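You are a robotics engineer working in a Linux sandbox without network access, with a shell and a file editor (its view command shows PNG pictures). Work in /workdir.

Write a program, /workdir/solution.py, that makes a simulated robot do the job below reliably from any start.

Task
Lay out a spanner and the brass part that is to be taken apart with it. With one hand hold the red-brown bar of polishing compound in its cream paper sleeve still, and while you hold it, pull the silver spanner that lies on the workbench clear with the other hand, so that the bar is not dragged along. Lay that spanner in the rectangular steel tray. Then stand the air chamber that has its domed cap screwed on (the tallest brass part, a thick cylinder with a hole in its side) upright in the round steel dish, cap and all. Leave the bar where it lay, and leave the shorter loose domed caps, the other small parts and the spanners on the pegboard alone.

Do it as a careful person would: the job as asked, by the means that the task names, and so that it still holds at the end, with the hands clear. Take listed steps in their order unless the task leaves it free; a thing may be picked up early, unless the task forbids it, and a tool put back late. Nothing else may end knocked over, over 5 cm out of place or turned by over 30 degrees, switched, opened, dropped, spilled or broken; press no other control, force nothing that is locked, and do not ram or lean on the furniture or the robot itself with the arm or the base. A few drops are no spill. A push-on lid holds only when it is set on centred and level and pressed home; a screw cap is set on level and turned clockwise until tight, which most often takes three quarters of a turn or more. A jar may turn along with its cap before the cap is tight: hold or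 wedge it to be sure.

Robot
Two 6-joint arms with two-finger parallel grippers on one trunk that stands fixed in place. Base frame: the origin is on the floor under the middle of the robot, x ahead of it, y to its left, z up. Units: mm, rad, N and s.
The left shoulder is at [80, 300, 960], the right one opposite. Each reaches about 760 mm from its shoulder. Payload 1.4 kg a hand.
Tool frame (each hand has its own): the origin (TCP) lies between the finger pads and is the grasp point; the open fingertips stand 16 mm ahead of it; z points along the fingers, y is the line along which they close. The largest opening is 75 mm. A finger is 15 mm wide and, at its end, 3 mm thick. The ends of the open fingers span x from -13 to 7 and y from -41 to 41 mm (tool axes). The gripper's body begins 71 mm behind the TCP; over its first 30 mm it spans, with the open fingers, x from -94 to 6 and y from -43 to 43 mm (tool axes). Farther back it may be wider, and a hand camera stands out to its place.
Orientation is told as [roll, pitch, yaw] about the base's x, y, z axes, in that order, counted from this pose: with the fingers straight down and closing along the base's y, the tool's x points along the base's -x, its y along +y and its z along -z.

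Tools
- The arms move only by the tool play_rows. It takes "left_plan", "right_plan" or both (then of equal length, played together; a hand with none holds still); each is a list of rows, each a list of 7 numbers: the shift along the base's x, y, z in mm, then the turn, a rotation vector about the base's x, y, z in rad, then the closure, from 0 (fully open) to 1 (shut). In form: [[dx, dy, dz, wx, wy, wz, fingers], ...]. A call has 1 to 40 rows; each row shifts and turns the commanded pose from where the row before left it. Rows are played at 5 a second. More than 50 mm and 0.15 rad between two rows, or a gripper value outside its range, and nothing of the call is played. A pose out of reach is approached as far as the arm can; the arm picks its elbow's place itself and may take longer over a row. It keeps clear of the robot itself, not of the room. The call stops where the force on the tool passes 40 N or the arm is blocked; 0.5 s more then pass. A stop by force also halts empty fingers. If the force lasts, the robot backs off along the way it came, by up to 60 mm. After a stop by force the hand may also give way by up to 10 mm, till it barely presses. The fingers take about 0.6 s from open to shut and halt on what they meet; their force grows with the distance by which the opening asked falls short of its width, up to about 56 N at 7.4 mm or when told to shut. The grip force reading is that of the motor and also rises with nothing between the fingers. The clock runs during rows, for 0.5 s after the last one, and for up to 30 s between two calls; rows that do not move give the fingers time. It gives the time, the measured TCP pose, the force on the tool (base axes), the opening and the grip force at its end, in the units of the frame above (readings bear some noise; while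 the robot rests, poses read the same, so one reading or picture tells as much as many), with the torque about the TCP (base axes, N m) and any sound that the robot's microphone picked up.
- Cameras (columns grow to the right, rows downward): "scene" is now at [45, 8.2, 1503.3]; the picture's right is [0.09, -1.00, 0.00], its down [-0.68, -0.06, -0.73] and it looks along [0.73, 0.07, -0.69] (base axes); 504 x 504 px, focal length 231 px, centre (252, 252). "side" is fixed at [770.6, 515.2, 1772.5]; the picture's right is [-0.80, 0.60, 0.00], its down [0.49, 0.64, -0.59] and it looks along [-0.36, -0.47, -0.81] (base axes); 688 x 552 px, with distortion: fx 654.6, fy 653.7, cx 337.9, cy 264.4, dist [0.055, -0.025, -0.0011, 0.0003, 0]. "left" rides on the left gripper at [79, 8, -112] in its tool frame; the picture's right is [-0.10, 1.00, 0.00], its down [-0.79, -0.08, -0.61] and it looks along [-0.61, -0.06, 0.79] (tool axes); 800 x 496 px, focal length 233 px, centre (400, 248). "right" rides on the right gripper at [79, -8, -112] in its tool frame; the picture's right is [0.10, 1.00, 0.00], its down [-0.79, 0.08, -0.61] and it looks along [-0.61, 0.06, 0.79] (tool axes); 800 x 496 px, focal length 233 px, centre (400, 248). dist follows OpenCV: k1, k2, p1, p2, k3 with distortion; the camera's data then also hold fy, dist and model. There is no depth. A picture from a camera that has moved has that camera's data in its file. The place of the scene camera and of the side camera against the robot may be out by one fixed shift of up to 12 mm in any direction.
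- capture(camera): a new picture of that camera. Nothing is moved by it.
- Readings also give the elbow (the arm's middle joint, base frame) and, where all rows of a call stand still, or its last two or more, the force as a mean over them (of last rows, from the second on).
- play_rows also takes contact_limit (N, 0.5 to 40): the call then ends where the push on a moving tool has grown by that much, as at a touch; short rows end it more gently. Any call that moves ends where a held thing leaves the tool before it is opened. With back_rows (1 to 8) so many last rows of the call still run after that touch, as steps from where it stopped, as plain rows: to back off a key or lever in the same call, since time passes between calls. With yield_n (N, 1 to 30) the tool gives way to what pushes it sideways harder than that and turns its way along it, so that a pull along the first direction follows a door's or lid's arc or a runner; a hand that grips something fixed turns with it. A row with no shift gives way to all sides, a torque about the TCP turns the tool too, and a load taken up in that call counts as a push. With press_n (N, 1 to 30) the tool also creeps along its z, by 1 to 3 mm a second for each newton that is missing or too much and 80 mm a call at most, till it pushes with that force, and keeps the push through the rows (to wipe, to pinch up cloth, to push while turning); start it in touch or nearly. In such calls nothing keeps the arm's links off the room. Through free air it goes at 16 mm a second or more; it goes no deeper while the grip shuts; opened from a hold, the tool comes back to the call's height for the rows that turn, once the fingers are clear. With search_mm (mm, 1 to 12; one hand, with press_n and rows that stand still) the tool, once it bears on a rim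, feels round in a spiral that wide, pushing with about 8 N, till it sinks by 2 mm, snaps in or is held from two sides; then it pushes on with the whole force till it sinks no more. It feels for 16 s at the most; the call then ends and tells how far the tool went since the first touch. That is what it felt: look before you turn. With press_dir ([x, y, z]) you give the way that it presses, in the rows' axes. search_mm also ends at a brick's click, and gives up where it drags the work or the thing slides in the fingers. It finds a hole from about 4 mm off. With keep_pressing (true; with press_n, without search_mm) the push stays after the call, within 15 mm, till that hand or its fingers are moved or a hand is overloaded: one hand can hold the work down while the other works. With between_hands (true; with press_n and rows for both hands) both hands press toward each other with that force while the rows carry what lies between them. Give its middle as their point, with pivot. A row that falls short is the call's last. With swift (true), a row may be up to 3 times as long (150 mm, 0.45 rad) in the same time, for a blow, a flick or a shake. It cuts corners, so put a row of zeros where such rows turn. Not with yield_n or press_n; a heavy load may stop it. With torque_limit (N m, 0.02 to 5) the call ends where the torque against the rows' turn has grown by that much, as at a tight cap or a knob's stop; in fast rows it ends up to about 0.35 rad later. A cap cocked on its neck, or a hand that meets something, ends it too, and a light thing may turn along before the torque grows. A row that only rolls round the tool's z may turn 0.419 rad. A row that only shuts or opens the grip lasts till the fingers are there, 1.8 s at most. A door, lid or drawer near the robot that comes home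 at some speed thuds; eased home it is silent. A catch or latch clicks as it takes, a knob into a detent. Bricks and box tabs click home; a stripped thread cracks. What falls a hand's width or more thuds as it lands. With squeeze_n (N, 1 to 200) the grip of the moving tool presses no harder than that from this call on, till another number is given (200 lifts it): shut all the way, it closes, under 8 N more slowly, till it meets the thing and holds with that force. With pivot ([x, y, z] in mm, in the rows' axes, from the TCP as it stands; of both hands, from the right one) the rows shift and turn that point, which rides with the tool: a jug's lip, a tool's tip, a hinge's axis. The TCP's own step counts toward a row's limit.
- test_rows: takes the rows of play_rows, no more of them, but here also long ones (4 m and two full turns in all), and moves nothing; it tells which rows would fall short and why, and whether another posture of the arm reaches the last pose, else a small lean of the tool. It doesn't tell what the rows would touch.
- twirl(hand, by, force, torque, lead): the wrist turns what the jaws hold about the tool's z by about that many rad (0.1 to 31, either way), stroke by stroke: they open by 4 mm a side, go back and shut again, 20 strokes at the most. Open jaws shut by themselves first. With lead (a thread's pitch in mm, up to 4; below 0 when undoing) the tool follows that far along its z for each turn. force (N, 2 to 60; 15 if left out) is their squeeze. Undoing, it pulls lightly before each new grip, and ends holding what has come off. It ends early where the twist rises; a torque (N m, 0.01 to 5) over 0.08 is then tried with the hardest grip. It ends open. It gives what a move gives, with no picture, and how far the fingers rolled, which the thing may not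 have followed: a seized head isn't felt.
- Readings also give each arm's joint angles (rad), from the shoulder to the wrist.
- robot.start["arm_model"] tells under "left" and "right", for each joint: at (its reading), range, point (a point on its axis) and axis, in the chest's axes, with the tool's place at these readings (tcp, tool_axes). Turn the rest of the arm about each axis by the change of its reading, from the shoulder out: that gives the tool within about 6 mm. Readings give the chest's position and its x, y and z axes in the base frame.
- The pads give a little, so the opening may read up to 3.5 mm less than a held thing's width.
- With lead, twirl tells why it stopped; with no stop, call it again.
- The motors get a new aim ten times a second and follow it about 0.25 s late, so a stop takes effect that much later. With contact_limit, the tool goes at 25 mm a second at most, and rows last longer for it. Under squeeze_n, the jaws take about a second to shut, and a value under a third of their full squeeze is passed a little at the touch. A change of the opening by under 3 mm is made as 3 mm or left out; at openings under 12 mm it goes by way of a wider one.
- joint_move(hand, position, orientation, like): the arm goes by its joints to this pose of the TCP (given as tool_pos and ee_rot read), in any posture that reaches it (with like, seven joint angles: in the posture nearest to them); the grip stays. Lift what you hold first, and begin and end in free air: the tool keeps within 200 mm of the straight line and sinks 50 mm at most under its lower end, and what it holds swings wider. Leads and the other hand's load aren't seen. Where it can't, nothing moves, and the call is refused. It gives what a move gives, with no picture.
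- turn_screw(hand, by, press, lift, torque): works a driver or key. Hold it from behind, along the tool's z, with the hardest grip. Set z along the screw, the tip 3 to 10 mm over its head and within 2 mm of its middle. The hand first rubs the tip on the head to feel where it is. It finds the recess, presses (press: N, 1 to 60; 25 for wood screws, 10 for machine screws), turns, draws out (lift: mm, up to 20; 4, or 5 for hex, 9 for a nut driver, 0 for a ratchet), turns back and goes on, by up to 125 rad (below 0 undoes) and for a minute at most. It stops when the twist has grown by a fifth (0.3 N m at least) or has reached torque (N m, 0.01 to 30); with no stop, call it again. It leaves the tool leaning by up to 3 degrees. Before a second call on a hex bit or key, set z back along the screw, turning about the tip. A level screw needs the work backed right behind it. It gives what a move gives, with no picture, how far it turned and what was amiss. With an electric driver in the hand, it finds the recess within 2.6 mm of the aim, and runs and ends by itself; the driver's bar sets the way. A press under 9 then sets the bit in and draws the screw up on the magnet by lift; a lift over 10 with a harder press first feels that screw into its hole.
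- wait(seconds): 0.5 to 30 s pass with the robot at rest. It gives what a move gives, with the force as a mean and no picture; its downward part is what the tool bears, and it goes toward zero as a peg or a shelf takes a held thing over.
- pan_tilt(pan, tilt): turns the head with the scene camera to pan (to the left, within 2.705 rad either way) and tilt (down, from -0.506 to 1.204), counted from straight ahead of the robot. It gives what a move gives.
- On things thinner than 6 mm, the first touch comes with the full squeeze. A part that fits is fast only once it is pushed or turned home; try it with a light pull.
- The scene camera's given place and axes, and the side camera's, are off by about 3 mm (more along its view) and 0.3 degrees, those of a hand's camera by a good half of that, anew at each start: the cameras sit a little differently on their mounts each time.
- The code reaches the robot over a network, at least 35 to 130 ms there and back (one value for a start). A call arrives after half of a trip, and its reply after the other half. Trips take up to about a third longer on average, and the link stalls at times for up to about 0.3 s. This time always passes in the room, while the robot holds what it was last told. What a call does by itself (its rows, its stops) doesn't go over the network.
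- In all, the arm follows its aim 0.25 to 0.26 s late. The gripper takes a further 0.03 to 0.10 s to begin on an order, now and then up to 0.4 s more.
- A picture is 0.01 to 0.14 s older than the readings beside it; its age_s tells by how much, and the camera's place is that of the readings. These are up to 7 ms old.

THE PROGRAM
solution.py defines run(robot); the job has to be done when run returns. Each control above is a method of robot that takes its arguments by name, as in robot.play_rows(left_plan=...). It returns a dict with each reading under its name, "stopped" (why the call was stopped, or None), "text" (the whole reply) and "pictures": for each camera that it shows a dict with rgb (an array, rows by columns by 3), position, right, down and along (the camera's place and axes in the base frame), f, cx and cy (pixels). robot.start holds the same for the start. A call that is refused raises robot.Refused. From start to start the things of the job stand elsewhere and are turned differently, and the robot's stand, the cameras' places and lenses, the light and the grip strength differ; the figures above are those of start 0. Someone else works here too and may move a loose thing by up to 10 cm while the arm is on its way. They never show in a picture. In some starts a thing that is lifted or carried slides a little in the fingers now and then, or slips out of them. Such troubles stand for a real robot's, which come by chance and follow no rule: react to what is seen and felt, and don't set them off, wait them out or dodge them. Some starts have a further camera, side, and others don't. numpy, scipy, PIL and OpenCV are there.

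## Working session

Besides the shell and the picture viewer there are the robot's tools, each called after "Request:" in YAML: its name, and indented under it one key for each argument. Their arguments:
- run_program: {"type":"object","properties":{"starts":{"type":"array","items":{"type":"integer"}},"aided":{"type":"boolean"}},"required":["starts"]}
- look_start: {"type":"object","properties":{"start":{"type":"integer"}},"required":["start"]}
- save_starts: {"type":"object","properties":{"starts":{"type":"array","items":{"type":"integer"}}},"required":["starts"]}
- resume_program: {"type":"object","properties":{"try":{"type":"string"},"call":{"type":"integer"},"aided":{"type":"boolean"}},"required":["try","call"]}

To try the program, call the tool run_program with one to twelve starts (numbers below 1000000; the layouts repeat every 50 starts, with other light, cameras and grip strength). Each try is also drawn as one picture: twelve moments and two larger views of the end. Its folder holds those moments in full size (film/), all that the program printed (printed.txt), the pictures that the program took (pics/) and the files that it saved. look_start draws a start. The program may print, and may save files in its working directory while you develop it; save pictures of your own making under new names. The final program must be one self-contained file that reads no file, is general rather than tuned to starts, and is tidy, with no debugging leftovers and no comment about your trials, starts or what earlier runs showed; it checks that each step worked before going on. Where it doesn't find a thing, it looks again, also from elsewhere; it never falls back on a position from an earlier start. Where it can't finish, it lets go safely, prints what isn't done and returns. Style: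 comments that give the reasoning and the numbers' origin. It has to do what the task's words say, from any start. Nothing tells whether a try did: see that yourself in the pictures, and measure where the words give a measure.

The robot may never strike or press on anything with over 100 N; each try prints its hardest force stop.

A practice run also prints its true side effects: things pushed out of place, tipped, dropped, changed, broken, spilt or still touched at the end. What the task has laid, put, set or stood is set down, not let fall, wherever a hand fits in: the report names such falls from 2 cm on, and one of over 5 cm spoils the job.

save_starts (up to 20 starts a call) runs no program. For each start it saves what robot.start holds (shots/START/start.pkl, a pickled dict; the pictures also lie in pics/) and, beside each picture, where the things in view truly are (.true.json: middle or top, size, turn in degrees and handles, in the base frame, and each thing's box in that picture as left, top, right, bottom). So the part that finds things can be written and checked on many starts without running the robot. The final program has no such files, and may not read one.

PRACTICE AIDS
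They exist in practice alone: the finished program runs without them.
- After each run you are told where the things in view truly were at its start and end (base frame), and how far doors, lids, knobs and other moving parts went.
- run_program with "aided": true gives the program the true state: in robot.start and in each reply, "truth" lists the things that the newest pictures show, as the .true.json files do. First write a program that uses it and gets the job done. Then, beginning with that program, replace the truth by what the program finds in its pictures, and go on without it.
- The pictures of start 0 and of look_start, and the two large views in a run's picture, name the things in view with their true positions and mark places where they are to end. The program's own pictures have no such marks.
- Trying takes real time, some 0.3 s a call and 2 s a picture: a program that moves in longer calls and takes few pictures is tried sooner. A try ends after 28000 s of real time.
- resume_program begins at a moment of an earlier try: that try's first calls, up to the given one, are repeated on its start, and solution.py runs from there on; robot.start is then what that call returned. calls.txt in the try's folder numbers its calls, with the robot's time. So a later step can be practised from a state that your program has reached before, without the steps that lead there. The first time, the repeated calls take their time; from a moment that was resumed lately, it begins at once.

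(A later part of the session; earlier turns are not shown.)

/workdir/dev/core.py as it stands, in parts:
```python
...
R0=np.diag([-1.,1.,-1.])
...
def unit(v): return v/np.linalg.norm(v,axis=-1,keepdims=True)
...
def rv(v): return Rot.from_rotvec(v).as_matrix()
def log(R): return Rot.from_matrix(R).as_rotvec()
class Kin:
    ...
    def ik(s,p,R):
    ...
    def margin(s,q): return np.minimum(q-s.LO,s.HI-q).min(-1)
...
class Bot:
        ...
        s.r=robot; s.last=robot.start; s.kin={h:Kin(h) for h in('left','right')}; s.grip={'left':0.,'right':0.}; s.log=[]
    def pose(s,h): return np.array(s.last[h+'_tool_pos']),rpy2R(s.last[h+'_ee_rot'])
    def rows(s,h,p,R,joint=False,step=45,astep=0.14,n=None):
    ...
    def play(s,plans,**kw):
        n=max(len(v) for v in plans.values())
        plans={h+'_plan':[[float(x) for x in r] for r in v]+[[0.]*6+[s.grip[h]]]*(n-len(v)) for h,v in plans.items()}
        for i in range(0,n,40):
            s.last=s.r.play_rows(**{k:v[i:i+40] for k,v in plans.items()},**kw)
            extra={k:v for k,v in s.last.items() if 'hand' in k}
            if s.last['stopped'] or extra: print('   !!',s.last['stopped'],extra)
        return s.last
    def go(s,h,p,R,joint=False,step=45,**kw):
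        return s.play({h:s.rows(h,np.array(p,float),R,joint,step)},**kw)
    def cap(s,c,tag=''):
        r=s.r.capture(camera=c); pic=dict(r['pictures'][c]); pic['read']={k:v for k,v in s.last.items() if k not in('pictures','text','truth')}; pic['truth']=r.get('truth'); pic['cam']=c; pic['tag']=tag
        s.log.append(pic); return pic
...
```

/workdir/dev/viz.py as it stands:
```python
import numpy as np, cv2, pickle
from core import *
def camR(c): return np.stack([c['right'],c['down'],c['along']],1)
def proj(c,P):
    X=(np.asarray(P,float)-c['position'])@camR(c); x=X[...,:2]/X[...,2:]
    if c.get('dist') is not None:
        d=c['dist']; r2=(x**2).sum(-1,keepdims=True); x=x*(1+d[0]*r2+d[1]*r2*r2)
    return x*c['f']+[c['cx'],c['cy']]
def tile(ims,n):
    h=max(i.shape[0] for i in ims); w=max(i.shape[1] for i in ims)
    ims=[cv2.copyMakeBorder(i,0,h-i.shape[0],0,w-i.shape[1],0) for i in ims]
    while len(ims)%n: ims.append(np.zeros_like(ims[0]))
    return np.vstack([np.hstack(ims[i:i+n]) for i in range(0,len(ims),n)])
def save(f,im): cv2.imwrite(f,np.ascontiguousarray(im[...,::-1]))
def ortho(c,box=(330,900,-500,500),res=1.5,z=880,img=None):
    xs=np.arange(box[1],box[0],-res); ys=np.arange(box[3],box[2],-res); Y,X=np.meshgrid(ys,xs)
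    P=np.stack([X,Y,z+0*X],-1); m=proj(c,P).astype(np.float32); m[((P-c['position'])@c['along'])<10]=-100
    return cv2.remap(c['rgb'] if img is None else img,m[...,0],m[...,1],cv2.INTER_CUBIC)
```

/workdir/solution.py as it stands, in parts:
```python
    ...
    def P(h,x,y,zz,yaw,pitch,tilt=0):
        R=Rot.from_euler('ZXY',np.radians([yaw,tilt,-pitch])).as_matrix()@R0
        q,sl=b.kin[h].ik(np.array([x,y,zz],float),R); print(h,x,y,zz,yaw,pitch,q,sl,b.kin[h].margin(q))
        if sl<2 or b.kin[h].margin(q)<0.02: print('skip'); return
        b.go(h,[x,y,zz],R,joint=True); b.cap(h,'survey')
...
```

View /tmp/a.png

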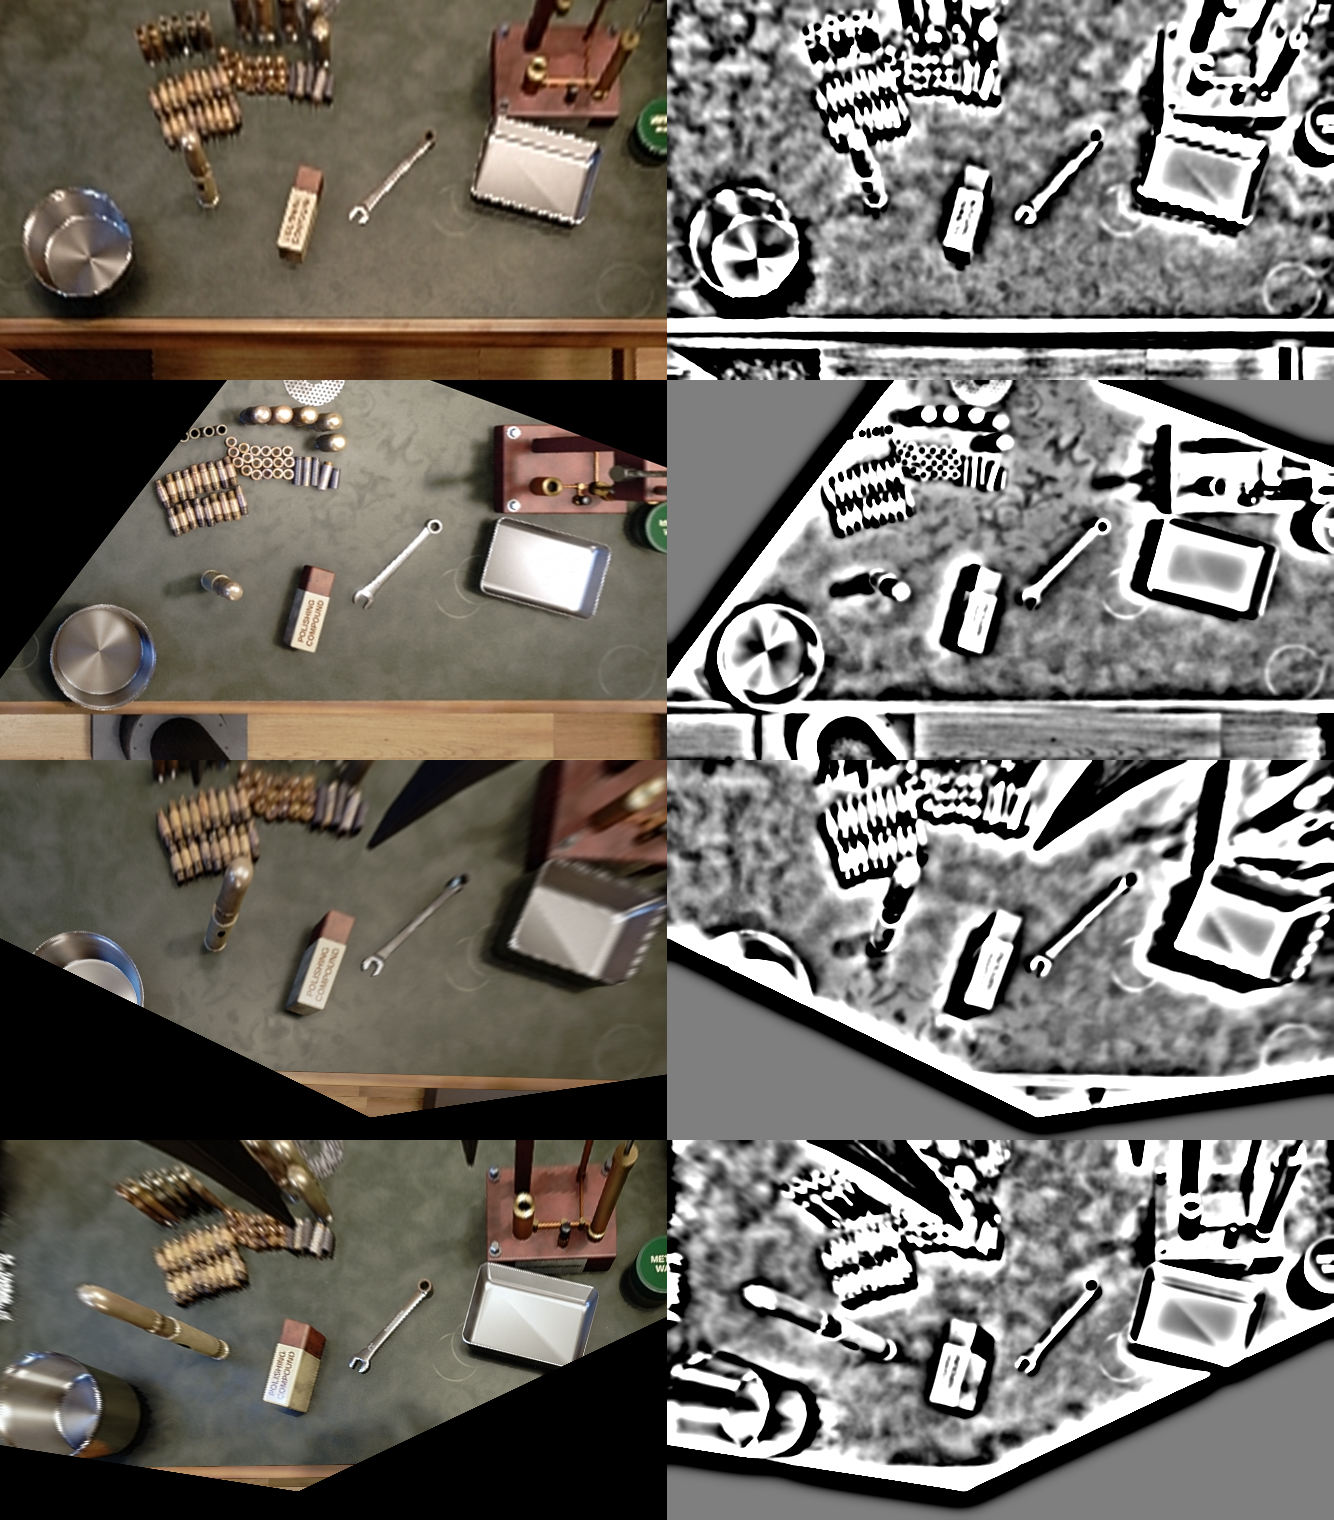

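```bash
cd /workdir; cat > dev/reg.py <<'E'
import numpy as np, cv2
from viz import *
BENCH=880.
def blur(a,s): return cv2.GaussianBlur(a,(0,0),s)
def sample(img,uv):
    uv=np.asarray(uv,np.float32); sh=uv.shape[:-1]; f=uv.reshape(-1,2); n=len(f)
    f=np.concatenate([f,np.zeros((-n%1024,2),np.float32)]).reshape(-1,1024,2)
    o=cv2.remap(img,f,None,cv2.INTER_LINEAR)
    return o.reshape((-1,)+img.shape[2:])[:n].reshape(sh+img.shape[2:])
def hand_mask(shape):
    m=np.ones(shape[:2],np.uint8)
    cv2.fillPoly(m,[np.array([[335,200],[475,200],[600,320],[530,496],[280,496],[200,330]])],0)
    return m
class Grid:
    def __init__(s,x0=280,x1=950,y0=-750,y1=750,res=2.):
        s.o=np.array([x0,y0]); s.res=res
        X,Y=np.meshgrid(np.arange(x0,x1,res),np.arange(y0,y1,res))
        s.P=np.stack([X,Y,BENCH+0*X],-1)
    def uv(s,P): return (P[...,:2]-s.o)/s.res
def texture(c,g,s1=2.5,s2=12):
    lg=np.log(c['rgb'].astype(np.float32)+6)
    uv=proj(c,g.P); depth=(g.P-c['position'])@c['along']
    ok=np.ones(lg.shape[:2],np.uint8) if c['cam'] in('scene','side') else hand_mask(lg.shape)
    ok[:2]=0;ok[-2:]=0;ok[:,:2]=0;ok[:,-2:]=0
    valid=(sample(ok.astype(np.float32),uv)>0.99)&(depth>20)
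    dist=np.linalg.norm(g.P-c['position'],axis=-1)
    foot=depth/c['f']*dist/(c['position'][2]-BENCH)
    valid&=foot<8
    o=sample(blur(lg,0.7),uv)
    L=o.mean(2); a=blur(o[...,0]-o[...,1],1.5); b=blur(o[...,1]-o[...,2],1.5)
    grad=np.hypot(*np.gradient(blur(L,1.)))/g.res
    rough=cv2.dilate((grad>0.03).astype(np.uint8),np.ones((5,5)))>0
    m=valid&~rough
    a0=np.median(a[m&(g.P[...,0]>430)])
    m&=np.abs(a-a0)<0.16
    m=cv2.morphologyEx(m.astype(np.uint8),cv2.MORPH_OPEN,np.ones((7,7))).astype(np.float32)
    nb=lambda x,s: blur(x*m,s/g.res)/(blur(m,s/g.res)+1e-4)
    F=nb(L,s1)-nb(L,s2)
    E=np.sqrt(nb(F*F,15)); e0=np.median(E[m>0])
    F=F/(E*E+e0*e0)*e0*2*m
    return F.astype(np.float32),m,o
def corrected(c,x,tcp):
    D=rv(x[:3]); d=dict(c); d['position']=tcp+D@(c['position']-tcp)+x[3:]
    for k in('right','down','along'): d[k]=D@c[k]
    return d
def hit(o,d,z=BENCH): return o+d*((z-o[...,2:])/np.minimum(d[...,2:],-1e-3))
def register(c,ref,g,x0=None,verbose=False):
    h=c['cam']; tcp=np.array(c['read'][h+'_tool_pos']); Fr,Mr=ref
    x=np.zeros(6) if x0 is None else x0.copy()
    def points(x,n,s1=2.5):
        cc=corrected(c,x,tcp); F,m,_=texture(cc,g,s1)
        i=np.flatnonzero(m); i=i[::max(1,len(i)//n)]
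        d=(g.P.reshape(-1,3)[i]-cc['position'])@rv(x[:3])
        return d,F.ravel()[i]
    def land(x,d):
        D=rv(x[:3]); return g.uv(hit(tcp+D@(c['position']-tcp)+x[3:],d@D.T))
    def refine(x,d,f,Fr,it=12):
        gy,gx=np.gradient(Fr); G=np.dstack([Fr,gx,gy,cv2.erode(Mr,np.ones((3,3)))])
        pr=1/np.array([.1,.1,.1,15,15,15])**2*10
        for _ in range(it):
            uv=land(x,d); s=sample(G,uv); w=s[:,3]
            J=np.stack([((land(x+e*st,d)-uv)*s[:,1:3]).sum(1)/st for e,st in zip(np.eye(6),[1e-4]*3+[.1]*3)],1)
            cc=(w*f*s[:,0]).sum()/np.sqrt((w*f*f).sum()*(w*s[:,0]**2).sum()+1e-9)
            r=f-s[:,0]*cc; w=w/(1+r*r)
            H=(J*w[:,None]).T@J*max(cc,.3)
            x=x+np.linalg.solve(H+np.diag(pr),(J*w[:,None]).T@r-pr*x)
        return x,cc,s[:,3].mean()
    if x0 is None:
        d,f=points(x,2500,4); Fb=blur(Fr,1.5)
        a=np.radians(np.arange(-7.5,7.6,1.5)); C=np.stack(np.meshgrid(a,a,a),-1).reshape(-1,3); C=C[np.linalg.norm(C,axis=1)<np.radians(8.5)]
        sc=np.array([f@sample(Fb,land(np.r_[w,0,0,0],d)) for w in C])
        res=[refine(np.r_[C[i],0,0,0],d,f,Fb,10) for i in np.argsort(-sc)[:25]]
        res.sort(key=lambda r:-r[1]); x=res[0][0]
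        if verbose: print('   ',np.round([r[1] for r in res[:12]],2))
    d,f=points(x,20000); return refine(x,d,f,Fr)
E
python3 - <<'E'
import sys,time; sys.path.insert(0,'dev')
from reg import *
L=pickle.load(open('runs/004_start0/log.pkl','rb'))
S=[c for c in L if c['tag']=='survey']; C=[c for c in L if c['tag']=='clear']
g=Grid()
refs=[texture(c,g)[:2] for c in C]
save('/tmp/a.png',tile([np.repeat(np.clip(128+texture(c,g)[0].T[::-1,::-1]*70,0,255).astype(np.uint8)[...,None],3,2) for c in (C[0],C[1],S[1],S[8],S[3],S[10])],2))
for c in S:
    t=time.time()
    x,cc,ov=register(c,refs[0],g,verbose=False)
    x2,cc2,ov2=register(c,refs[1],g,x)
    print(c['cam'][0],c['read'][c['cam']+'_tool_pos'],np.round(np.degrees(x[:3]),1),np.round(x[3:],1),'%.2f'%cc,'|',np.round(np.degrees(x2[:3]),1),np.round(x2[3:],1),'%.2f %.1fs'%(cc2,time.time()-t))
E
```

```text
l [454.6, 295.1, 1095.9] [-1.2  3.4  1.2] [ 2.  -0.8 -3.8] 0.79 | [0.1 4.  2.6] [ -9.1 -10.1   7.2] 0.24 0.7s
l [517.0, 204.8, 1082.5] [-0.3  4.3  1.5] [-0.   5.  -5.6] 0.76 | [-0.4  4.4  1.7] [-3.3  0.3 -7.1] 0.52 0.6s
l [541.2, 52.2, 988.6] [0.9 3.8 1. ] [ 4.   6.9 -6.1] 0.74 | [0.9 3.6 1.3] [-1.3  3.3 -6. ] 0.57 0.7s
l [550.7, 47.4, 938.1] [0.9 3.8 1.1] [ 5.2  8.1 -6.7] 0.64 | [0.9 3.5 1.5] [-1.1  4.9 -6.2] 0.69 0.6s
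l [479.2, 349.8, 1004.5] [-1.4  3.5  1.6] [ 3.3 -0.5 -1.1] 0.72 | [0.2 4.6 2.6] [-10.8   7.   21.7] 0.20 0.7s
l [560.8, 204.7, 1022.4] [-0.4  3.8  1.2] [ 2.7  3.2 -6.4] 0.81 | [-0.   5.1  1.9] [-0.8  0.  -3.5] 0.30 0.6s
l [298.9, 476.1, 1033.7] [-3.2  2.1  1.6] [ 1.5 -6.5  3.2] 0.78 | [-3.2  2.3  1.7] [-6.6 -7.7  7.7] 0.60 0.6s
r [449.3, -298.9, 1105.2] [ 1.4 -0.9 -0.8] [ 3.8 -8.4  3.2] 0.83 | [ 1.4 -1.8 -0.7] [ -3.3 -11.9   1.4] 0.53 0.6s
r [520.7, -203.2, 1081.5] [ 1.2 -0.4 -0.7] [ 4.6 -6.1  3.3] 0.72 | [ 1.1 -2.1 -0.9] [-6.3 -8.5  3.5] 0.43 0.6s
r [540.0, -81.6, 1037.9] [ 1.1 -0.  -0.6] [ 4.7 -4.8  1.9] 0.76 | [ 0.6 -1.5 -0.5] [-4.2 -8.6  5.1] 0.39 0.6s
r [581.7, -74.3, 967.7] [ 1.1 -0.  -0.5] [ 4.8 -3.3  1.4] 0.73 | [ 1.  -0.4 -0.3] [ 2.1 -1.3 -0.1] 0.36 0.7s
r [563.8, -280.3, 981.2] [ 1.3 -0.5 -0.6] [ 5.7 -7.7  1.1] 0.79 | [ 1.6 -2.2 -0.3] [ -0.7 -12.9   0.2] 0.32 0.6s
r [583.8, -288.2, 962.6] [ 1.4 -0.5 -0.5] [ 6.2 -6.5  2. ] 0.81 | [ 1.8 -2.4 -0.3] [  0.3 -12.5   1.4] 0.31 0.6s
r [448.7, -51.1, 950.1] [ 1.  -0.3 -1.1] [ 5.2 -4.2 -1.9] 0.70 | [ 1.4 -0.1 -0.7] [ 4.5 -9.1 -3.8] 0.30 0.6s
r [304.8, -485.3, 1028.2] [ 0.6 -1.5 -1.2] [ -0.2 -11.8   2.6] 0.74 | [ 1.  -1.5 -0.3] [  2.7 -19.2  -0.7] 0.51 0.6s
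```

View /tmp/a.png

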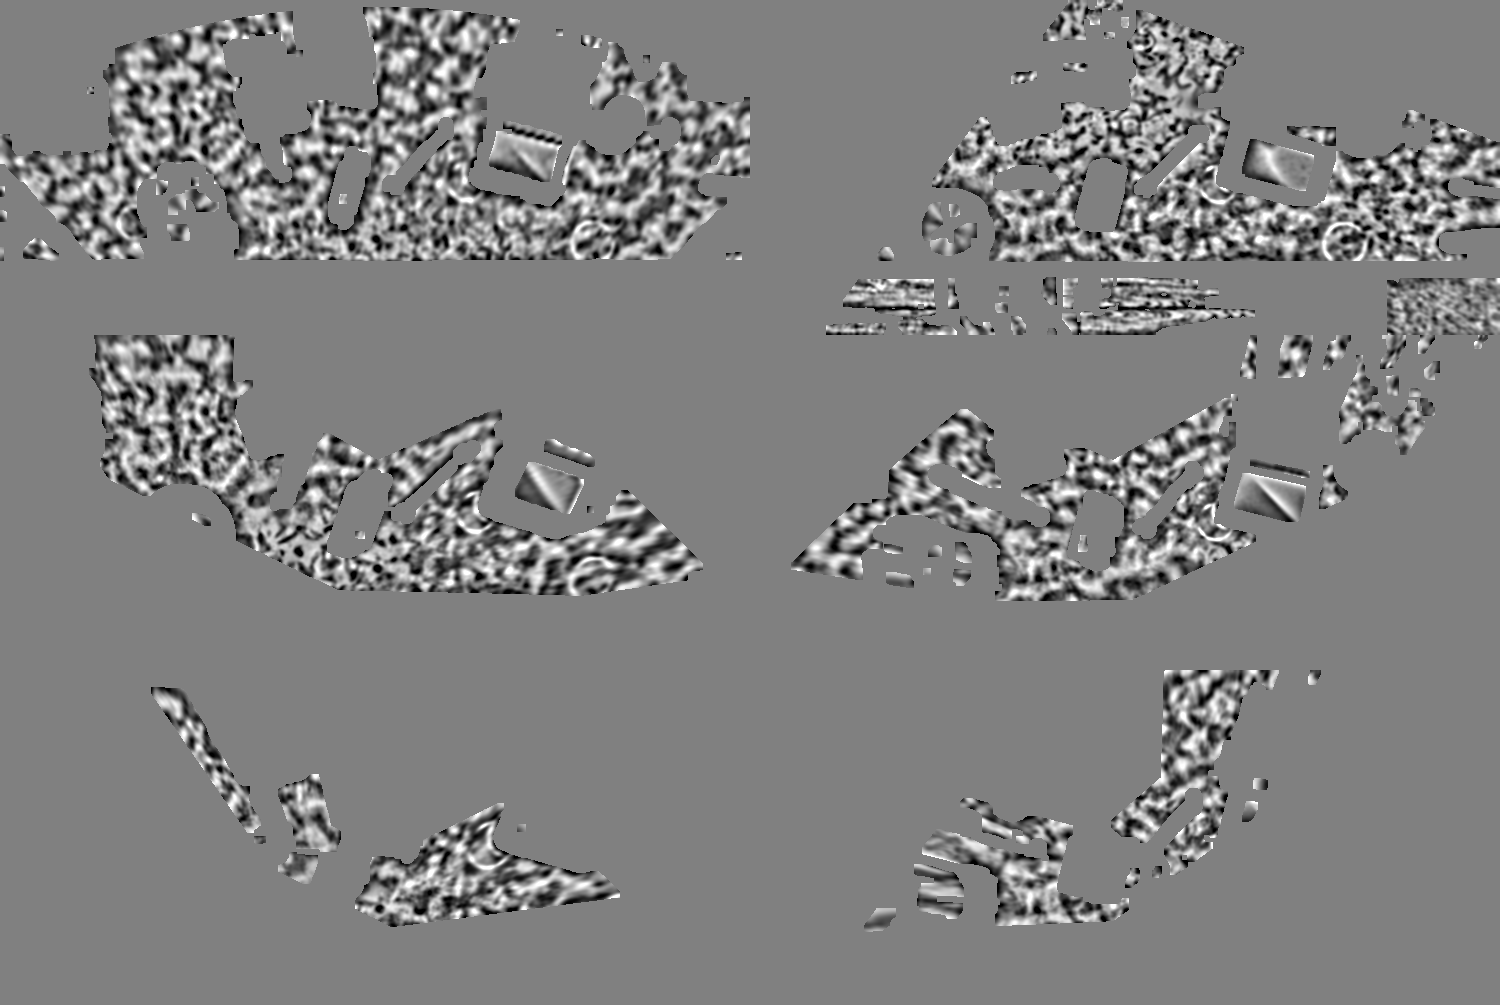

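```bash
cd /workdir; cat > solution.py <<'E'
import sys; sys.path.insert(0,'/workdir/dev')
from core import *
def ori(yaw,pitch,tilt=0): return Rot.from_euler('ZXY',np.radians([yaw,tilt,-pitch])).as_matrix()@R0
def run(robot):
    b=Bot(robot); S={'left':1,'right':-1}; out=open('notes.txt','w')
    sys.stdout=out
    def both(f,joint=True): b.play({h:b.rows(h,*f(h,S[h]),joint) for h in S})
    both(lambda h,s:(np.r_[b.pose(h)[0][:2],1015],b.pose(h)[1]),False)
    park=lambda h,s:(np.array([190,s*570,1040.]),ori(s*65,12))
    both(park)
    T={}
    for tilt in (0.45,0.9):
        b.last=robot.pan_tilt(pan=0,tilt=tilt); c=b.cap('scene','clear')
        for t in c['truth']: T.setdefault(t['name'],t)
    both(lambda h,s:(np.array([430,s*300,1100.]),ori(0,28)))
    for h in S: b.cap(h,'survey')
    both(lambda h,s:(np.array([450,s*170,1090.]),ori(-s*20,28)))
    for h in S: b.cap(h,'survey2')
    both(park)
    for h,names in (('left',['steel parts dish','air chamber','bar of polishing compound']),('right',['steel parts tray','13 mm spanner'])):
        k=b.kin[h]
        for n in names:
            if n not in T: continue
            p=np.array(T[n]['centre']); d=p-k.base; yaw=np.degrees(np.arctan2(d[1],d[0])); p[2]=1010
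            p[:2]-=20*unit(d[:2])
            for pitch in range(10,50,5):
                R=ori(yaw,pitch); q,sl=k.ik(p,R)
                if sl>8 and k.margin(q)>0.1:
                    b.go(h,p+[0,0,15],R,True); b.cap(h,n)
                    if n in('13 mm spanner','bar of polishing compound','steel parts tray'):
                        b.go(h,p-[0,0,50],R); b.cap(h,n); b.go(h,p+[0,0,15],R)
                    break
        b.go(h,*park(h,S[h]),True)
    pickle.dump(T,open('truth.pkl','wb'))
    b.save(); sys.stdout=sys.__stdout__; out.close()
E
```

```text
(no output)
```

Request:
run_program:
  starts: [1,2,4,5,8,13,17,21]
  aided: true

```text
start 1: the program ran to its end; ended at 34 s after 29 calls; force stops 0; side effects: none; picture: runs/005_start1/film.png
truly, at the start (base frame, mm): bar of polishing compound middle [508.0, 139.0, 893.0], turned 168.0 degrees; 13 mm spanner middle [387.0, -8.0, 884.0], turned 86.0 degrees; parts tray top [526.0, -232.0, 884.0], turned 85.0 degrees; air chamber middle [550.0, 240.0, 901.0], turned -90.0 degrees; dish top [439.0, 421.0, 894.0], turned -98.0 degrees; steel parts dish middle [439.0, 421.0, 901.0], turned -98.0 degrees; steel parts tray middle [526.0, -232.0, 891.0], turned 85.0 degrees; domed cap middle [550.0, 240.0, 942.0], turned -90.0 degrees; threaded pipe nipple middle [638.0, 298.0, 886.0], turned -77.0 degrees; threaded pipe nipple middle [643.0, 286.0, 886.0], turned -77.0 degrees; threaded pipe nipple middle [649.0, 274.0, 886.0], turned -77.0 degrees; threaded pipe nipple middle [652.0, 260.0, 886.0], turned -81.0 degrees; tin of wax middle [630.0, -420.0, 891.0], turned -90.0 degrees; lid of the wax tin middle [630.0, -420.0, 900.0], turned -90.0 degrees; threaded pipe nipple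 middle [653.0, 247.0, 886.0], turned -81.0 degrees; threaded pipe nipple middle [659.0, 235.0, 886.0], turned -79.0 degrees
truly, at the end (base frame, mm): bar of polishing compound middle [508.0, 139.0, 893.0], turned 168.0 degrees; 13 mm spanner middle [387.0, -8.0, 884.0], turned 86.0 degrees; parts tray top [526.0, -232.0, 884.0], turned 85.0 degrees; air chamber middle [550.0, 240.0, 901.0], turned -90.0 degrees; dish top [439.0, 421.0, 894.0], turned -98.0 degrees; steel parts dish middle [439.0, 421.0, 901.0], turned -98.0 degrees; wire brush middle [420.0, -730.0, 900.0], turned -84.0 degrees; brass tube brush middle [510.0, -689.0, 887.0], turned -98.0 degrees
truly, parts that move: hand pump slides from 0 (shut) to 40 (open) mm: -0 at the start, -0 to -0 on the way, -0 at the end; clamp ram slides from 0 (shut) to 32 (open) mm: 0 at the start, 0 to 0 on the way, 0 at the end; sealing pad slides from 0 (shut) to 13 (open) mm: -0 at the start, -0 to -0 on the way, -0 at the end; clamp lever turns from 0 (shut) to 90 (open) degrees: 0 at the start, 0 to 0 on the way, 0 at the end; vent button slides from 0 (shut) to 4 (open) mm: -0 at the start, -0 to -0 on the way, -0 at the end

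start 2: the program ran to its end; ended at 40 s after 34 calls; force stops 0; side effects: none; picture: runs/005_start2/film.png
truly, at the start (base frame, mm): bar of polishing compound middle [584.0, 38.0, 893.0], turned -114.0 degrees; 13 mm spanner middle [416.0, -35.0, 884.0], turned -25.0 degrees; parts tray top [432.0, -268.0, 884.0], turned 133.0 degrees; air chamber middle [550.0, 240.0, 901.0], turned -90.0 degrees; dish top [484.0, 459.0, 894.0], turned 11.0 degrees; steel parts tray middle [432.0, -268.0, 891.0], turned 133.0 degrees; steel parts dish middle [484.0, 459.0, 901.0], turned 11.0 degrees; domed cap middle [550.0, 240.0, 942.0], turned -90.0 degrees; threaded pipe nipple middle [638.0, 298.0, 886.0], turned -77.0 degrees; threaded pipe nipple middle [643.0, 286.0, 886.0], turned -77.0 degrees; threaded pipe nipple middle [649.0, 274.0, 886.0], turned -77.0 degrees; threaded pipe nipple middle [652.0, 260.0, 886.0], turned -81.0 degrees; threaded pipe nipple middle [653.0, 247.0, 886.0], turned -81.0 degrees; threaded pipe nipple middle [659.0, 235.0, 886.0], turned -79.0 degrees; threaded pipe nipple middle [660.0, 222.0, 886.0], turned -80.0 degrees; threaded pipe nipple middle [662.0, 209.0, 886.0], turned -79.0 degrees
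truly, at the end (base frame, mm): bar of polishing compound middle [584.0, 38.0, 893.0], turned -114.0 degrees; 13 mm spanner middle [416.0, -35.0, 884.0], turned -25.0 degrees; parts tray top [432.0, -268.0, 884.0], turned 133.0 degrees; air chamber middle [550.0, 240.0, 901.0], turned -90.0 degrees; dish top [484.0, 459.0, 894.0], turned 11.0 degrees; wire brush middle [420.0, -730.0, 900.0], turned -84.0 degrees; steel parts dish middle [484.0, 459.0, 901.0], turned 11.0 degrees; brass tube brush middle [510.0, -689.0, 887.0], turned -98.0 degrees; steel parts tray middle [432.0, -268.0, 891.0], turned 133.0 degrees
truly, parts that move: vent button slides from 0 (shut) to 4 (open) mm: -0 at the start, -0 to -0 on the way, -0 at the end; hand pump slides from 0 (shut) to 40 (open) mm: -0 at the start, -0 to -0 on the way, -0 at the end; clamp ram slides from 0 (shut) to 32 (open) mm: 0 at the start, 0 to 0 on the way, 0 at the end; sealing pad slides from 0 (shut) to 13 (open) mm: -0 at the start, -0 to -0 on the way, -0 at the end; clamp lever turns from 0 (shut) to 90 (open) degrees: 0 at the start, 0 to 0 on the way, 0 at the end; brass wire wheel turns from 0 (shut) to 360 (open) degrees: 0 at the start, 0 to 0 on the way, 0 at the end

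start 4: the program ran to its end; ended at 36 s after 29 calls; force stops 0; side effects: none; picture: runs/005_start4/film.png
truly, at the start (base frame, mm): bar of polishing compound middle [515.0, 117.0, 893.0], turned 11.0 degrees; 13 mm spanner middle [399.0, -21.0, 884.0], turned -84.0 degrees; parts tray top [506.0, -273.0, 884.0], turned 89.0 degrees; air chamber middle [500.0, 240.0, 901.0], turned -90.0 degrees; dish top [421.0, 482.0, 894.0], turned -127.0 degrees; domed cap middle [500.0, 240.0, 942.0], turned -90.0 degrees; steel parts dish middle [421.0, 482.0, 901.0], turned -127.0 degrees; threaded pipe nipple middle [588.0, 298.0, 886.0], turned -77.0 degrees; threaded pipe nipple middle [593.0, 286.0, 886.0], turned -77.0 degrees; threaded pipe nipple middle [599.0, 274.0, 886.0], turned -77.0 degrees; brass tube brush middle [460.0, -689.0, 887.0], turned -98.0 degrees; threaded pipe nipple middle [602.0, 260.0, 886.0], turned -81.0 degrees; threaded pipe nipple middle [603.0, 247.0, 886.0], turned -81.0 degrees; threaded pipe nipple middle [609.0, 235.0, 886.0], turned -79.0 degrees; threaded pipe nipple middle [610.0, 222.0, 886.0], turned -80.0 degrees; threaded pipe nipple middle [612.0, 209.0, 886.0], turned -79.0 degrees
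truly, at the end (base frame, mm): bar of polishing compound middle [515.0, 117.0, 893.0], turned 11.0 degrees; 13 mm spanner middle [399.0, -21.0, 884.0], turned -84.0 degrees; parts tray top [506.0, -273.0, 884.0], turned 89.0 degrees; air chamber middle [500.0, 240.0, 901.0], turned -90.0 degrees; dish top [421.0, 482.0, 894.0], turned -127.0 degrees; steel parts dish middle [421.0, 482.0, 901.0], turned -127.0 degrees; wire brush middle [370.0, -730.0, 900.0], turned -84.0 degrees; brass tube brush middle [460.0, -689.0, 887.0], turned -98.0 degrees; lid of the wax tin middle [580.0, -420.0, 900.0], turned -90.0 degrees; tin of wax middle [580.0, -420.0, 891.0], turned -90.0 degrees
truly, parts that move: bristles of the tube brush slides from 0 (shut) to 3 (open) mm: -0 at the start, -0 to -0 on the way, -0 at the end; hand pump slides from 0 (shut) to 40 (open) mm: -0 at the start, -0 to -0 on the way, -0 at the end; clamp ram slides from 0 (shut) to 32 (open) mm: 0 at the start, 0 to 0 on the way, 0 at the end; clamp lever turns from 0 (shut) to 90 (open) degrees: 0 at the start, 0 to 0 on the way, 0 at the end; sealing pad slides from 0 (shut) to 13 (open) mm: -0 at the start, -0 to -0 on the way, -0 at the end; vent button slides from 0 (shut) to 4 (open) mm: -0 at the start, -0 to -0 on the way, -0 at the end

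start 5: the program ran to its end; ended at 38 s after 29 calls; force stops 0; side effects: none; picture: runs/005_start5/film.png
truly, at the start (base frame, mm): bar of polishing compound middle [552.0, 99.0, 893.0], turned -62.0 degrees; 13 mm spanner middle [426.0, 71.0, 884.0], turned 73.0 degrees; parts tray top [430.0, -122.0, 884.0], turned 7.0 degrees; air chamber middle [550.0, 190.0, 901.0], turned -90.0 degrees; dish top [495.0, 343.0, 894.0], turned -85.0 degrees; steel parts dish middle [495.0, 343.0, 901.0], turned -85.0 degrees; steel parts tray middle [430.0, -122.0, 891.0], turned 7.0 degrees; domed cap middle [550.0, 190.0, 942.0], turned -90.0 degrees; threaded pipe nipple middle [638.0, 248.0, 886.0], turned -77.0 degrees; threaded pipe nipple middle [643.0, 236.0, 886.0], turned -77.0 degrees; threaded pipe nipple middle [649.0, 224.0, 886.0], turned -77.0 degrees; threaded pipe nipple middle [652.0, 210.0, 886.0], turned -81.0 degrees; threaded pipe nipple middle [653.0, 197.0, 886.0], turned -81.0 degrees; tin of wax middle [630.0, -470.0, 891.0], turned -90.0 degrees; lid of the wax tin middle [630.0, -470.0, 900.0], turned -90.0 degrees; vent button middle [670.0, -335.0, 912.0], slid to -0.0 (shut 0.0, open 4.0)
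truly, at the end (base frame, mm): bar of polishing compound middle [552.0, 99.0, 893.0], turned -62.0 degrees; 13 mm spanner middle [426.0, 71.0, 884.0], turned 73.0 degrees; parts tray top [430.0, -122.0, 884.0], turned 7.0 degrees; air chamber middle [550.0, 190.0, 901.0], turned -90.0 degrees; dish top [495.0, 343.0, 894.0], turned -85.0 degrees; wire brush middle [420.0, -780.0, 900.0], turned -84.0 degrees; brass tube brush middle [510.0, -739.0, 887.0], turned -98.0 degrees; steel parts dish middle [495.0, 343.0, 901.0], turned -85.0 degrees
truly, parts that move: vent button slides from 0 (shut) to 4 (open) mm: -0 at the start, -0 to -0 on the way, -0 at the end; hand pump slides from 0 (shut) to 40 (open) mm: -0 at the start, -0 to -0 on the way, -0 at the end; clamp ram slides from 0 (shut) to 32 (open) mm: 0 at the start, 0 to 0 on the way, 0 at the end; clamp lever turns from 0 (shut) to 90 (open) degrees: 0 at the start, 0 to 0 on the way, 0 at the end; sealing pad slides from 0 (shut) to 13 (open) mm: -0 at the start, -0 to -0 on the way, -0 at the end; parts scale tare button slides from 0 (shut) to 2 (open) mm: -0 at the start, -0 to -0 on the way, -0 at the end

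start 8: the program ran to its end; ended at 33 s after 27 calls; force stops 0; side effects: none; picture: runs/005_start8/film.png
truly, at the start (base frame, mm): bar of polishing compound middle [594.0, -82.0, 893.0], turned 106.0 degrees; 13 mm spanner middle [411.0, -76.0, 884.0], turned -98.0 degrees; parts tray top [533.0, -304.0, 884.0], turned 88.0 degrees; air chamber middle [550.0, 140.0, 901.0], turned -90.0 degrees; dish top [438.0, 177.0, 894.0], turned 178.0 degrees; steel parts dish middle [438.0, 177.0, 901.0], turned 178.0 degrees; steel parts tray middle [533.0, -304.0, 891.0], turned 88.0 degrees; domed cap middle [550.0, 140.0, 942.0], turned -90.0 degrees; threaded pipe nipple middle [638.0, 198.0, 886.0], turned -77.0 degrees; threaded pipe nipple middle [643.0, 186.0, 886.0], turned -77.0 degrees; threaded pipe nipple middle [649.0, 174.0, 886.0], turned -77.0 degrees; threaded pipe nipple middle [652.0, 160.0, 886.0], turned -81.0 degrees; vent button middle [670.0, -385.0, 912.0], slid to -0.0 (shut 0.0, open 4.0); threaded pipe nipple middle [653.0, 147.0, 886.0], turned -81.0 degrees; threaded pipe nipple middle [679.0, 214.0, 886.0], turned -73.0 degrees; threaded pipe nipple middle [659.0, 135.0, 886.0], turned -79.0 degrees
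truly, at the end (base frame, mm): bar of polishing compound middle [594.0, -82.0, 893.0], turned 106.0 degrees; 13 mm spanner middle [411.0, -76.0, 884.0], turned -98.0 degrees; parts tray top [533.0, -304.0, 884.0], turned 88.0 degrees; air chamber middle [550.0, 140.0, 901.0], turned -90.0 degrees; dish top [438.0, 177.0, 894.0], turned 178.0 degrees; parts scale tare button middle [404.0, 795.0, 899.0], slid to -0.0 (shut 0.0, open 2.0); brass tube brush middle [510.0, -789.0, 887.0], turned -98.0 degrees; wire brush middle [420.0, -830.0, 900.0], turned -84.0 degrees; parts scale middle [490.0, 850.0, 889.0], turned -90.0 degrees; steel parts tray middle [533.0, -304.0, 891.0], turned 88.0 degrees; bristles of the tube brush middle [499.0, -854.0, 885.0], slid to -0.0 (shut 0.0, open 3.0)
truly, parts that move: vent button slides from 0 (shut) to 4 (open) mm: -0 at the start, -0 to -0 on the way, -0 at the end; sealing pad slides from 0 (shut) to 13 (open) mm: -0 at the start, -0 to -0 on the way, -0 at the end; clamp ram slides from 0 (shut) to 32 (open) mm: 0 at the start, 0 to 0 on the way, 0 at the end; hand pump slides from 0 (shut) to 40 (open) mm: -0 at the start, -0 to -0 on the way, -0 at the end; parts scale tare button slides from 0 (shut) to 2 (open) mm: -0 at the start, -0 to -0 on the way, -0 at the end; clamp lever turns from 0 (shut) to 90 (open) degrees: 0 at the start, 0 to 0 on the way, 0 at the end; gauge needle turns from 0 (shut) to 275 (open) degrees: -0 at the start, -0 to -0 on the way, -0 at the end; bristles of the tube brush slides from 0 (shut) to 3 (open) mm: -0 at the start, -0 to -0 on the way, -0 at the end

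start 13: the program ran to its end; ended at 35 s after 27 calls; force stops 0; side effects: none; picture: runs/005_start13/film.png
truly, at the start (base frame, mm): bar of polishing compound middle [537.0, 67.0, 893.0], turned 4.0 degrees; 13 mm spanner middle [611.0, -91.0, 884.0], turned 28.0 degrees; parts tray top [607.0, -264.0, 884.0], turned 123.0 degrees; air chamber middle [650.0, 190.0, 901.0], turned -90.0 degrees; dish top [524.0, 279.0, 894.0], turned 95.0 degrees; steel parts tray middle [607.0, -264.0, 891.0], turned 123.0 degrees; steel parts dish middle [524.0, 279.0, 901.0], turned 95.0 degrees; domed cap middle [650.0, 190.0, 942.0], turned -90.0 degrees; tin of wax middle [730.0, -470.0, 891.0], turned -90.0 degrees; lid of the wax tin middle [730.0, -470.0, 900.0], turned -90.0 degrees; vent button middle [770.0, -335.0, 912.0], slid to -0.0 (shut 0.0, open 4.0); sealing pad middle [790.0, -280.0, 983.0], slid to -0.0 (shut 0.0, open 13.0); hand pump middle [780.0, -380.0, 1003.0], slid to -0.0 (shut 0.0, open 40.0); clamp ram middle [790.0, -280.0, 1050.0], slid to 0.0 (shut 0.0, open 32.0); threaded pipe nipple middle [738.0, 248.0, 886.0], turned -77.0 degrees; threaded pipe nipple middle [743.0, 236.0, 886.0], turned -77.0 degrees
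truly, at the end (base frame, mm): bar of polishing compound middle [537.0, 67.0, 893.0], turned 4.0 degrees; 13 mm spanner middle [611.0, -91.0, 884.0], turned 28.0 degrees; parts tray top [607.0, -264.0, 884.0], turned 123.0 degrees; air chamber middle [650.0, 190.0, 901.0], turned -90.0 degrees; dish top [524.0, 279.0, 894.0], turned 95.0 degrees; parts scale tare button middle [504.0, 845.0, 899.0], slid to -0.0 (shut 0.0, open 2.0); wire brush middle [520.0, -780.0, 900.0], turned -84.0 degrees
truly, parts that move: vent button slides from 0 (shut) to 4 (open) mm: -0 at the start, -0 to -0 on the way, -0 at the end; sealing pad slides from 0 (shut) to 13 (open) mm: -0 at the start, -0 to -0 on the way, -0 at the end; hand pump slides from 0 (shut) to 40 (open) mm: -0 at the start, -0 to -0 on the way, -0 at the end; clamp ram slides from 0 (shut) to 32 (open) mm: 0 at the start, 0 to 0 on the way, 0 at the end; clamp lever turns from 0 (shut) to 90 (open) degrees: 0 at the start, 0 to 0 on the way, 0 at the end; parts scale tare button slides from 0 (shut) to 2 (open) mm: -0 at the start, -0 to -0 on the way, -0 at the end

start 17: the program ran to its end; ended at 33 s after 24 calls; force stops 0; side effects: none; picture: runs/005_start17/film.png
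truly, at the start (base frame, mm): bar of polishing compound middle [597.0, -46.0, 893.0], turned -140.0 degrees; 13 mm spanner middle [401.0, -12.0, 884.0], turned 120.0 degrees; parts tray top [596.0, -205.0, 884.0], turned -155.0 degrees; air chamber middle [550.0, 140.0, 901.0], turned -90.0 degrees; dish top [417.0, 291.0, 894.0], turned -1.0 degrees; steel parts dish middle [417.0, 291.0, 901.0], turned -1.0 degrees; steel parts tray middle [596.0, -205.0, 891.0], turned -155.0 degrees; vent button middle [670.0, -385.0, 912.0], slid to -0.0 (shut 0.0, open 4.0); tin of wax middle [630.0, -520.0, 891.0], turned -90.0 degrees; lid of the wax tin middle [630.0, -520.0, 900.0], turned -90.0 degrees; parts scale tare button middle [404.0, 795.0, 899.0], slid to -0.0 (shut 0.0, open 2.0); sealing pad middle [690.0, -330.0, 983.0], slid to -0.0 (shut 0.0, open 13.0); hand pump middle [680.0, -430.0, 1003.0], slid to -0.0 (shut 0.0, open 40.0); clamp ram middle [690.0, -330.0, 1050.0], slid to 0.0 (shut 0.0, open 32.0)
truly, at the end (base frame, mm): bar of polishing compound middle [597.0, -46.0, 893.0], turned -140.0 degrees; 13 mm spanner middle [401.0, -12.0, 884.0], turned 120.0 degrees; parts tray top [596.0, -205.0, 884.0], turned -155.0 degrees; air chamber middle [550.0, 140.0, 901.0], turned -90.0 degrees; dish top [417.0, 291.0, 894.0], turned -1.0 degrees; steel parts dish middle [417.0, 291.0, 901.0], turned -1.0 degrees; wire brush middle [420.0, -830.0, 900.0], turned -84.0 degrees; brass tube brush middle [510.0, -789.0, 887.0], turned -98.0 degrees; parts scale middle [490.0, 850.0, 889.0], turned -90.0 degrees
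truly, parts that move: vent button slides from 0 (shut) to 4 (open) mm: -0 at the start, -0 to -0 on the way, -0 at the end; parts scale tare button slides from 0 (shut) to 2 (open) mm: -0 at the start, -0 to -0 on the way, -0 at the end; sealing pad slides from 0 (shut) to 13 (open) mm: -0 at the start, -0 to -0 on the way, -0 at the end; hand pump slides from 0 (shut) to 40 (open) mm: -0 at the start, -0 to -0 on the way, -0 at the end; clamp ram slides from 0 (shut) to 32 (open) mm: 0 at the start, 0 to 0 on the way, 0 at the end; clamp lever turns from 0 (shut) to 90 (open) degrees: 0 at the start, 0 to 0 on the way, 0 at the end

start 21: the program ran to its end; ended at 38 s after 34 calls; force stops 0; side effects: none; picture: runs/005_start21/film.png
truly, at the start (base frame, mm): bar of polishing compound middle [351.0, 96.0, 893.0], turned 127.0 degrees; 13 mm spanner middle [527.0, -115.0, 884.0], turned -171.0 degrees; parts tray top [470.0, -317.0, 884.0], turned -41.0 degrees; air chamber middle [500.0, 190.0, 901.0], turned -90.0 degrees; dish top [389.0, 314.0, 894.0], turned -165.0 degrees; steel parts dish middle [389.0, 314.0, 901.0], turned -165.0 degrees; domed cap middle [500.0, 190.0, 942.0], turned -90.0 degrees; steel parts tray middle [470.0, -317.0, 891.0], turned -41.0 degrees; threaded pipe nipple middle [588.0, 248.0, 886.0], turned -77.0 degrees; threaded pipe nipple middle [593.0, 236.0, 886.0], turned -77.0 degrees; threaded pipe nipple middle [599.0, 224.0, 886.0], turned -77.0 degrees; threaded pipe nipple middle [602.0, 210.0, 886.0], turned -81.0 degrees; threaded pipe nipple middle [603.0, 197.0, 886.0], turned -81.0 degrees; threaded pipe nipple middle [609.0, 185.0, 886.0], turned -79.0 degrees; threaded pipe nipple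 middle [629.0, 264.0, 886.0], turned -73.0 degrees; threaded pipe nipple middle [610.0, 172.0, 886.0], turned -80.0 degrees
truly, at the end (base frame, mm): bar of polishing compound middle [351.0, 96.0, 893.0], turned 127.0 degrees; 13 mm spanner middle [527.0, -115.0, 884.0], turned -171.0 degrees; parts tray top [470.0, -317.0, 884.0], turned -41.0 degrees; air chamber middle [500.0, 190.0, 901.0], turned -90.0 degrees; dish top [389.0, 314.0, 894.0], turned -165.0 degrees; wire brush middle [370.0, -780.0, 900.0], turned -84.0 degrees; brass tube brush middle [460.0, -739.0, 887.0], turned -98.0 degrees; steel parts dish middle [389.0, 314.0, 901.0], turned -165.0 degrees; parts scale tare button middle [354.0, 845.0, 899.0], slid to -0.0 (shut 0.0, open 2.0); bristles of the tube brush middle [449.0, -804.0, 889.0], slid to -0.0 (shut 0.0, open 3.0); bristles of the tube brush middle [449.0, -804.0, 885.0], slid to -0.0 (shut 0.0, open 3.0); steel parts tray middle [470.0, -317.0, 891.0], turned -41.0 degrees; lid of the wax tin middle [580.0, -470.0, 900.0], turned -90.0 degrees; tin of wax middle [580.0, -470.0, 891.0], turned -90.0 degrees; parts scale middle [440.0, 900.0, 889.0], turned -90.0 degrees; wire basket middle [612.0, 630.0, 926.0], turned -90.0 degrees
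truly, parts that move: parts scale tare button slides from 0 (shut) to 2 (open) mm: -0 at the start, -0 to -0 on the way, -0 at the end; bristles of the tube brush slides from 0 (shut) to 3 (open) mm: -0 at the start, -0 to -0 on the way, -0 at the end; clamp ram slides from 0 (shut) to 32 (open) mm: 0 at the start, 0 to 0 on the way, 0 at the end; hand pump slides from 0 (shut) to 40 (open) mm: -0 at the start, -0 to -0 on the way, -0 at the end; clamp lever turns from 0 (shut) to 90 (open) degrees: 0 at the start, 0 to 0 on the way, 0 at the end; sealing pad slides from 0 (shut) to 13 (open) mm: -0 at the start, -0 to -0 on the way, -0 at the end; vent button slides from 0 (shut) to 4 (open) mm: -0 at the start, -0 to -0 on the way, -0 at the end; gauge needle turns from 0 (shut) to 275 (open) degrees: -0 at the start, -0 to -0 on the way, -0 at the end
```

```bash
cd /workdir; grep -h '!!' runs/005_start*/notes.txt | cut -c1-200 | head; python3 - <<'E'
import sys,time,glob; sys.path.insert(0,'dev')
from reg import *
out=[]
for s in (1,2,4,5,8,13,17,21):
    L=pickle.load(open(f'runs/005_start{s}/log.pkl','rb'))
    C=[c for c in L if c['tag']=='clear']
    for c in C:
        o=ortho(c,(290,800,-600,600),2.0).copy(); cv2.putText(o,'%d f%d'%(s,c['f']),(5,20),0,0.6,(255,255,0),2); out.append(o)
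save('/tmp/a.png',tile(out[:12],2))
E
```

```text
   !! None {'right hand out of reach, approached as far as the arm can': 'row 2 (row 2: joint 4 at its end (1 is at the shoulder); short by 7.0 mm and 0.0 rad)'}
```

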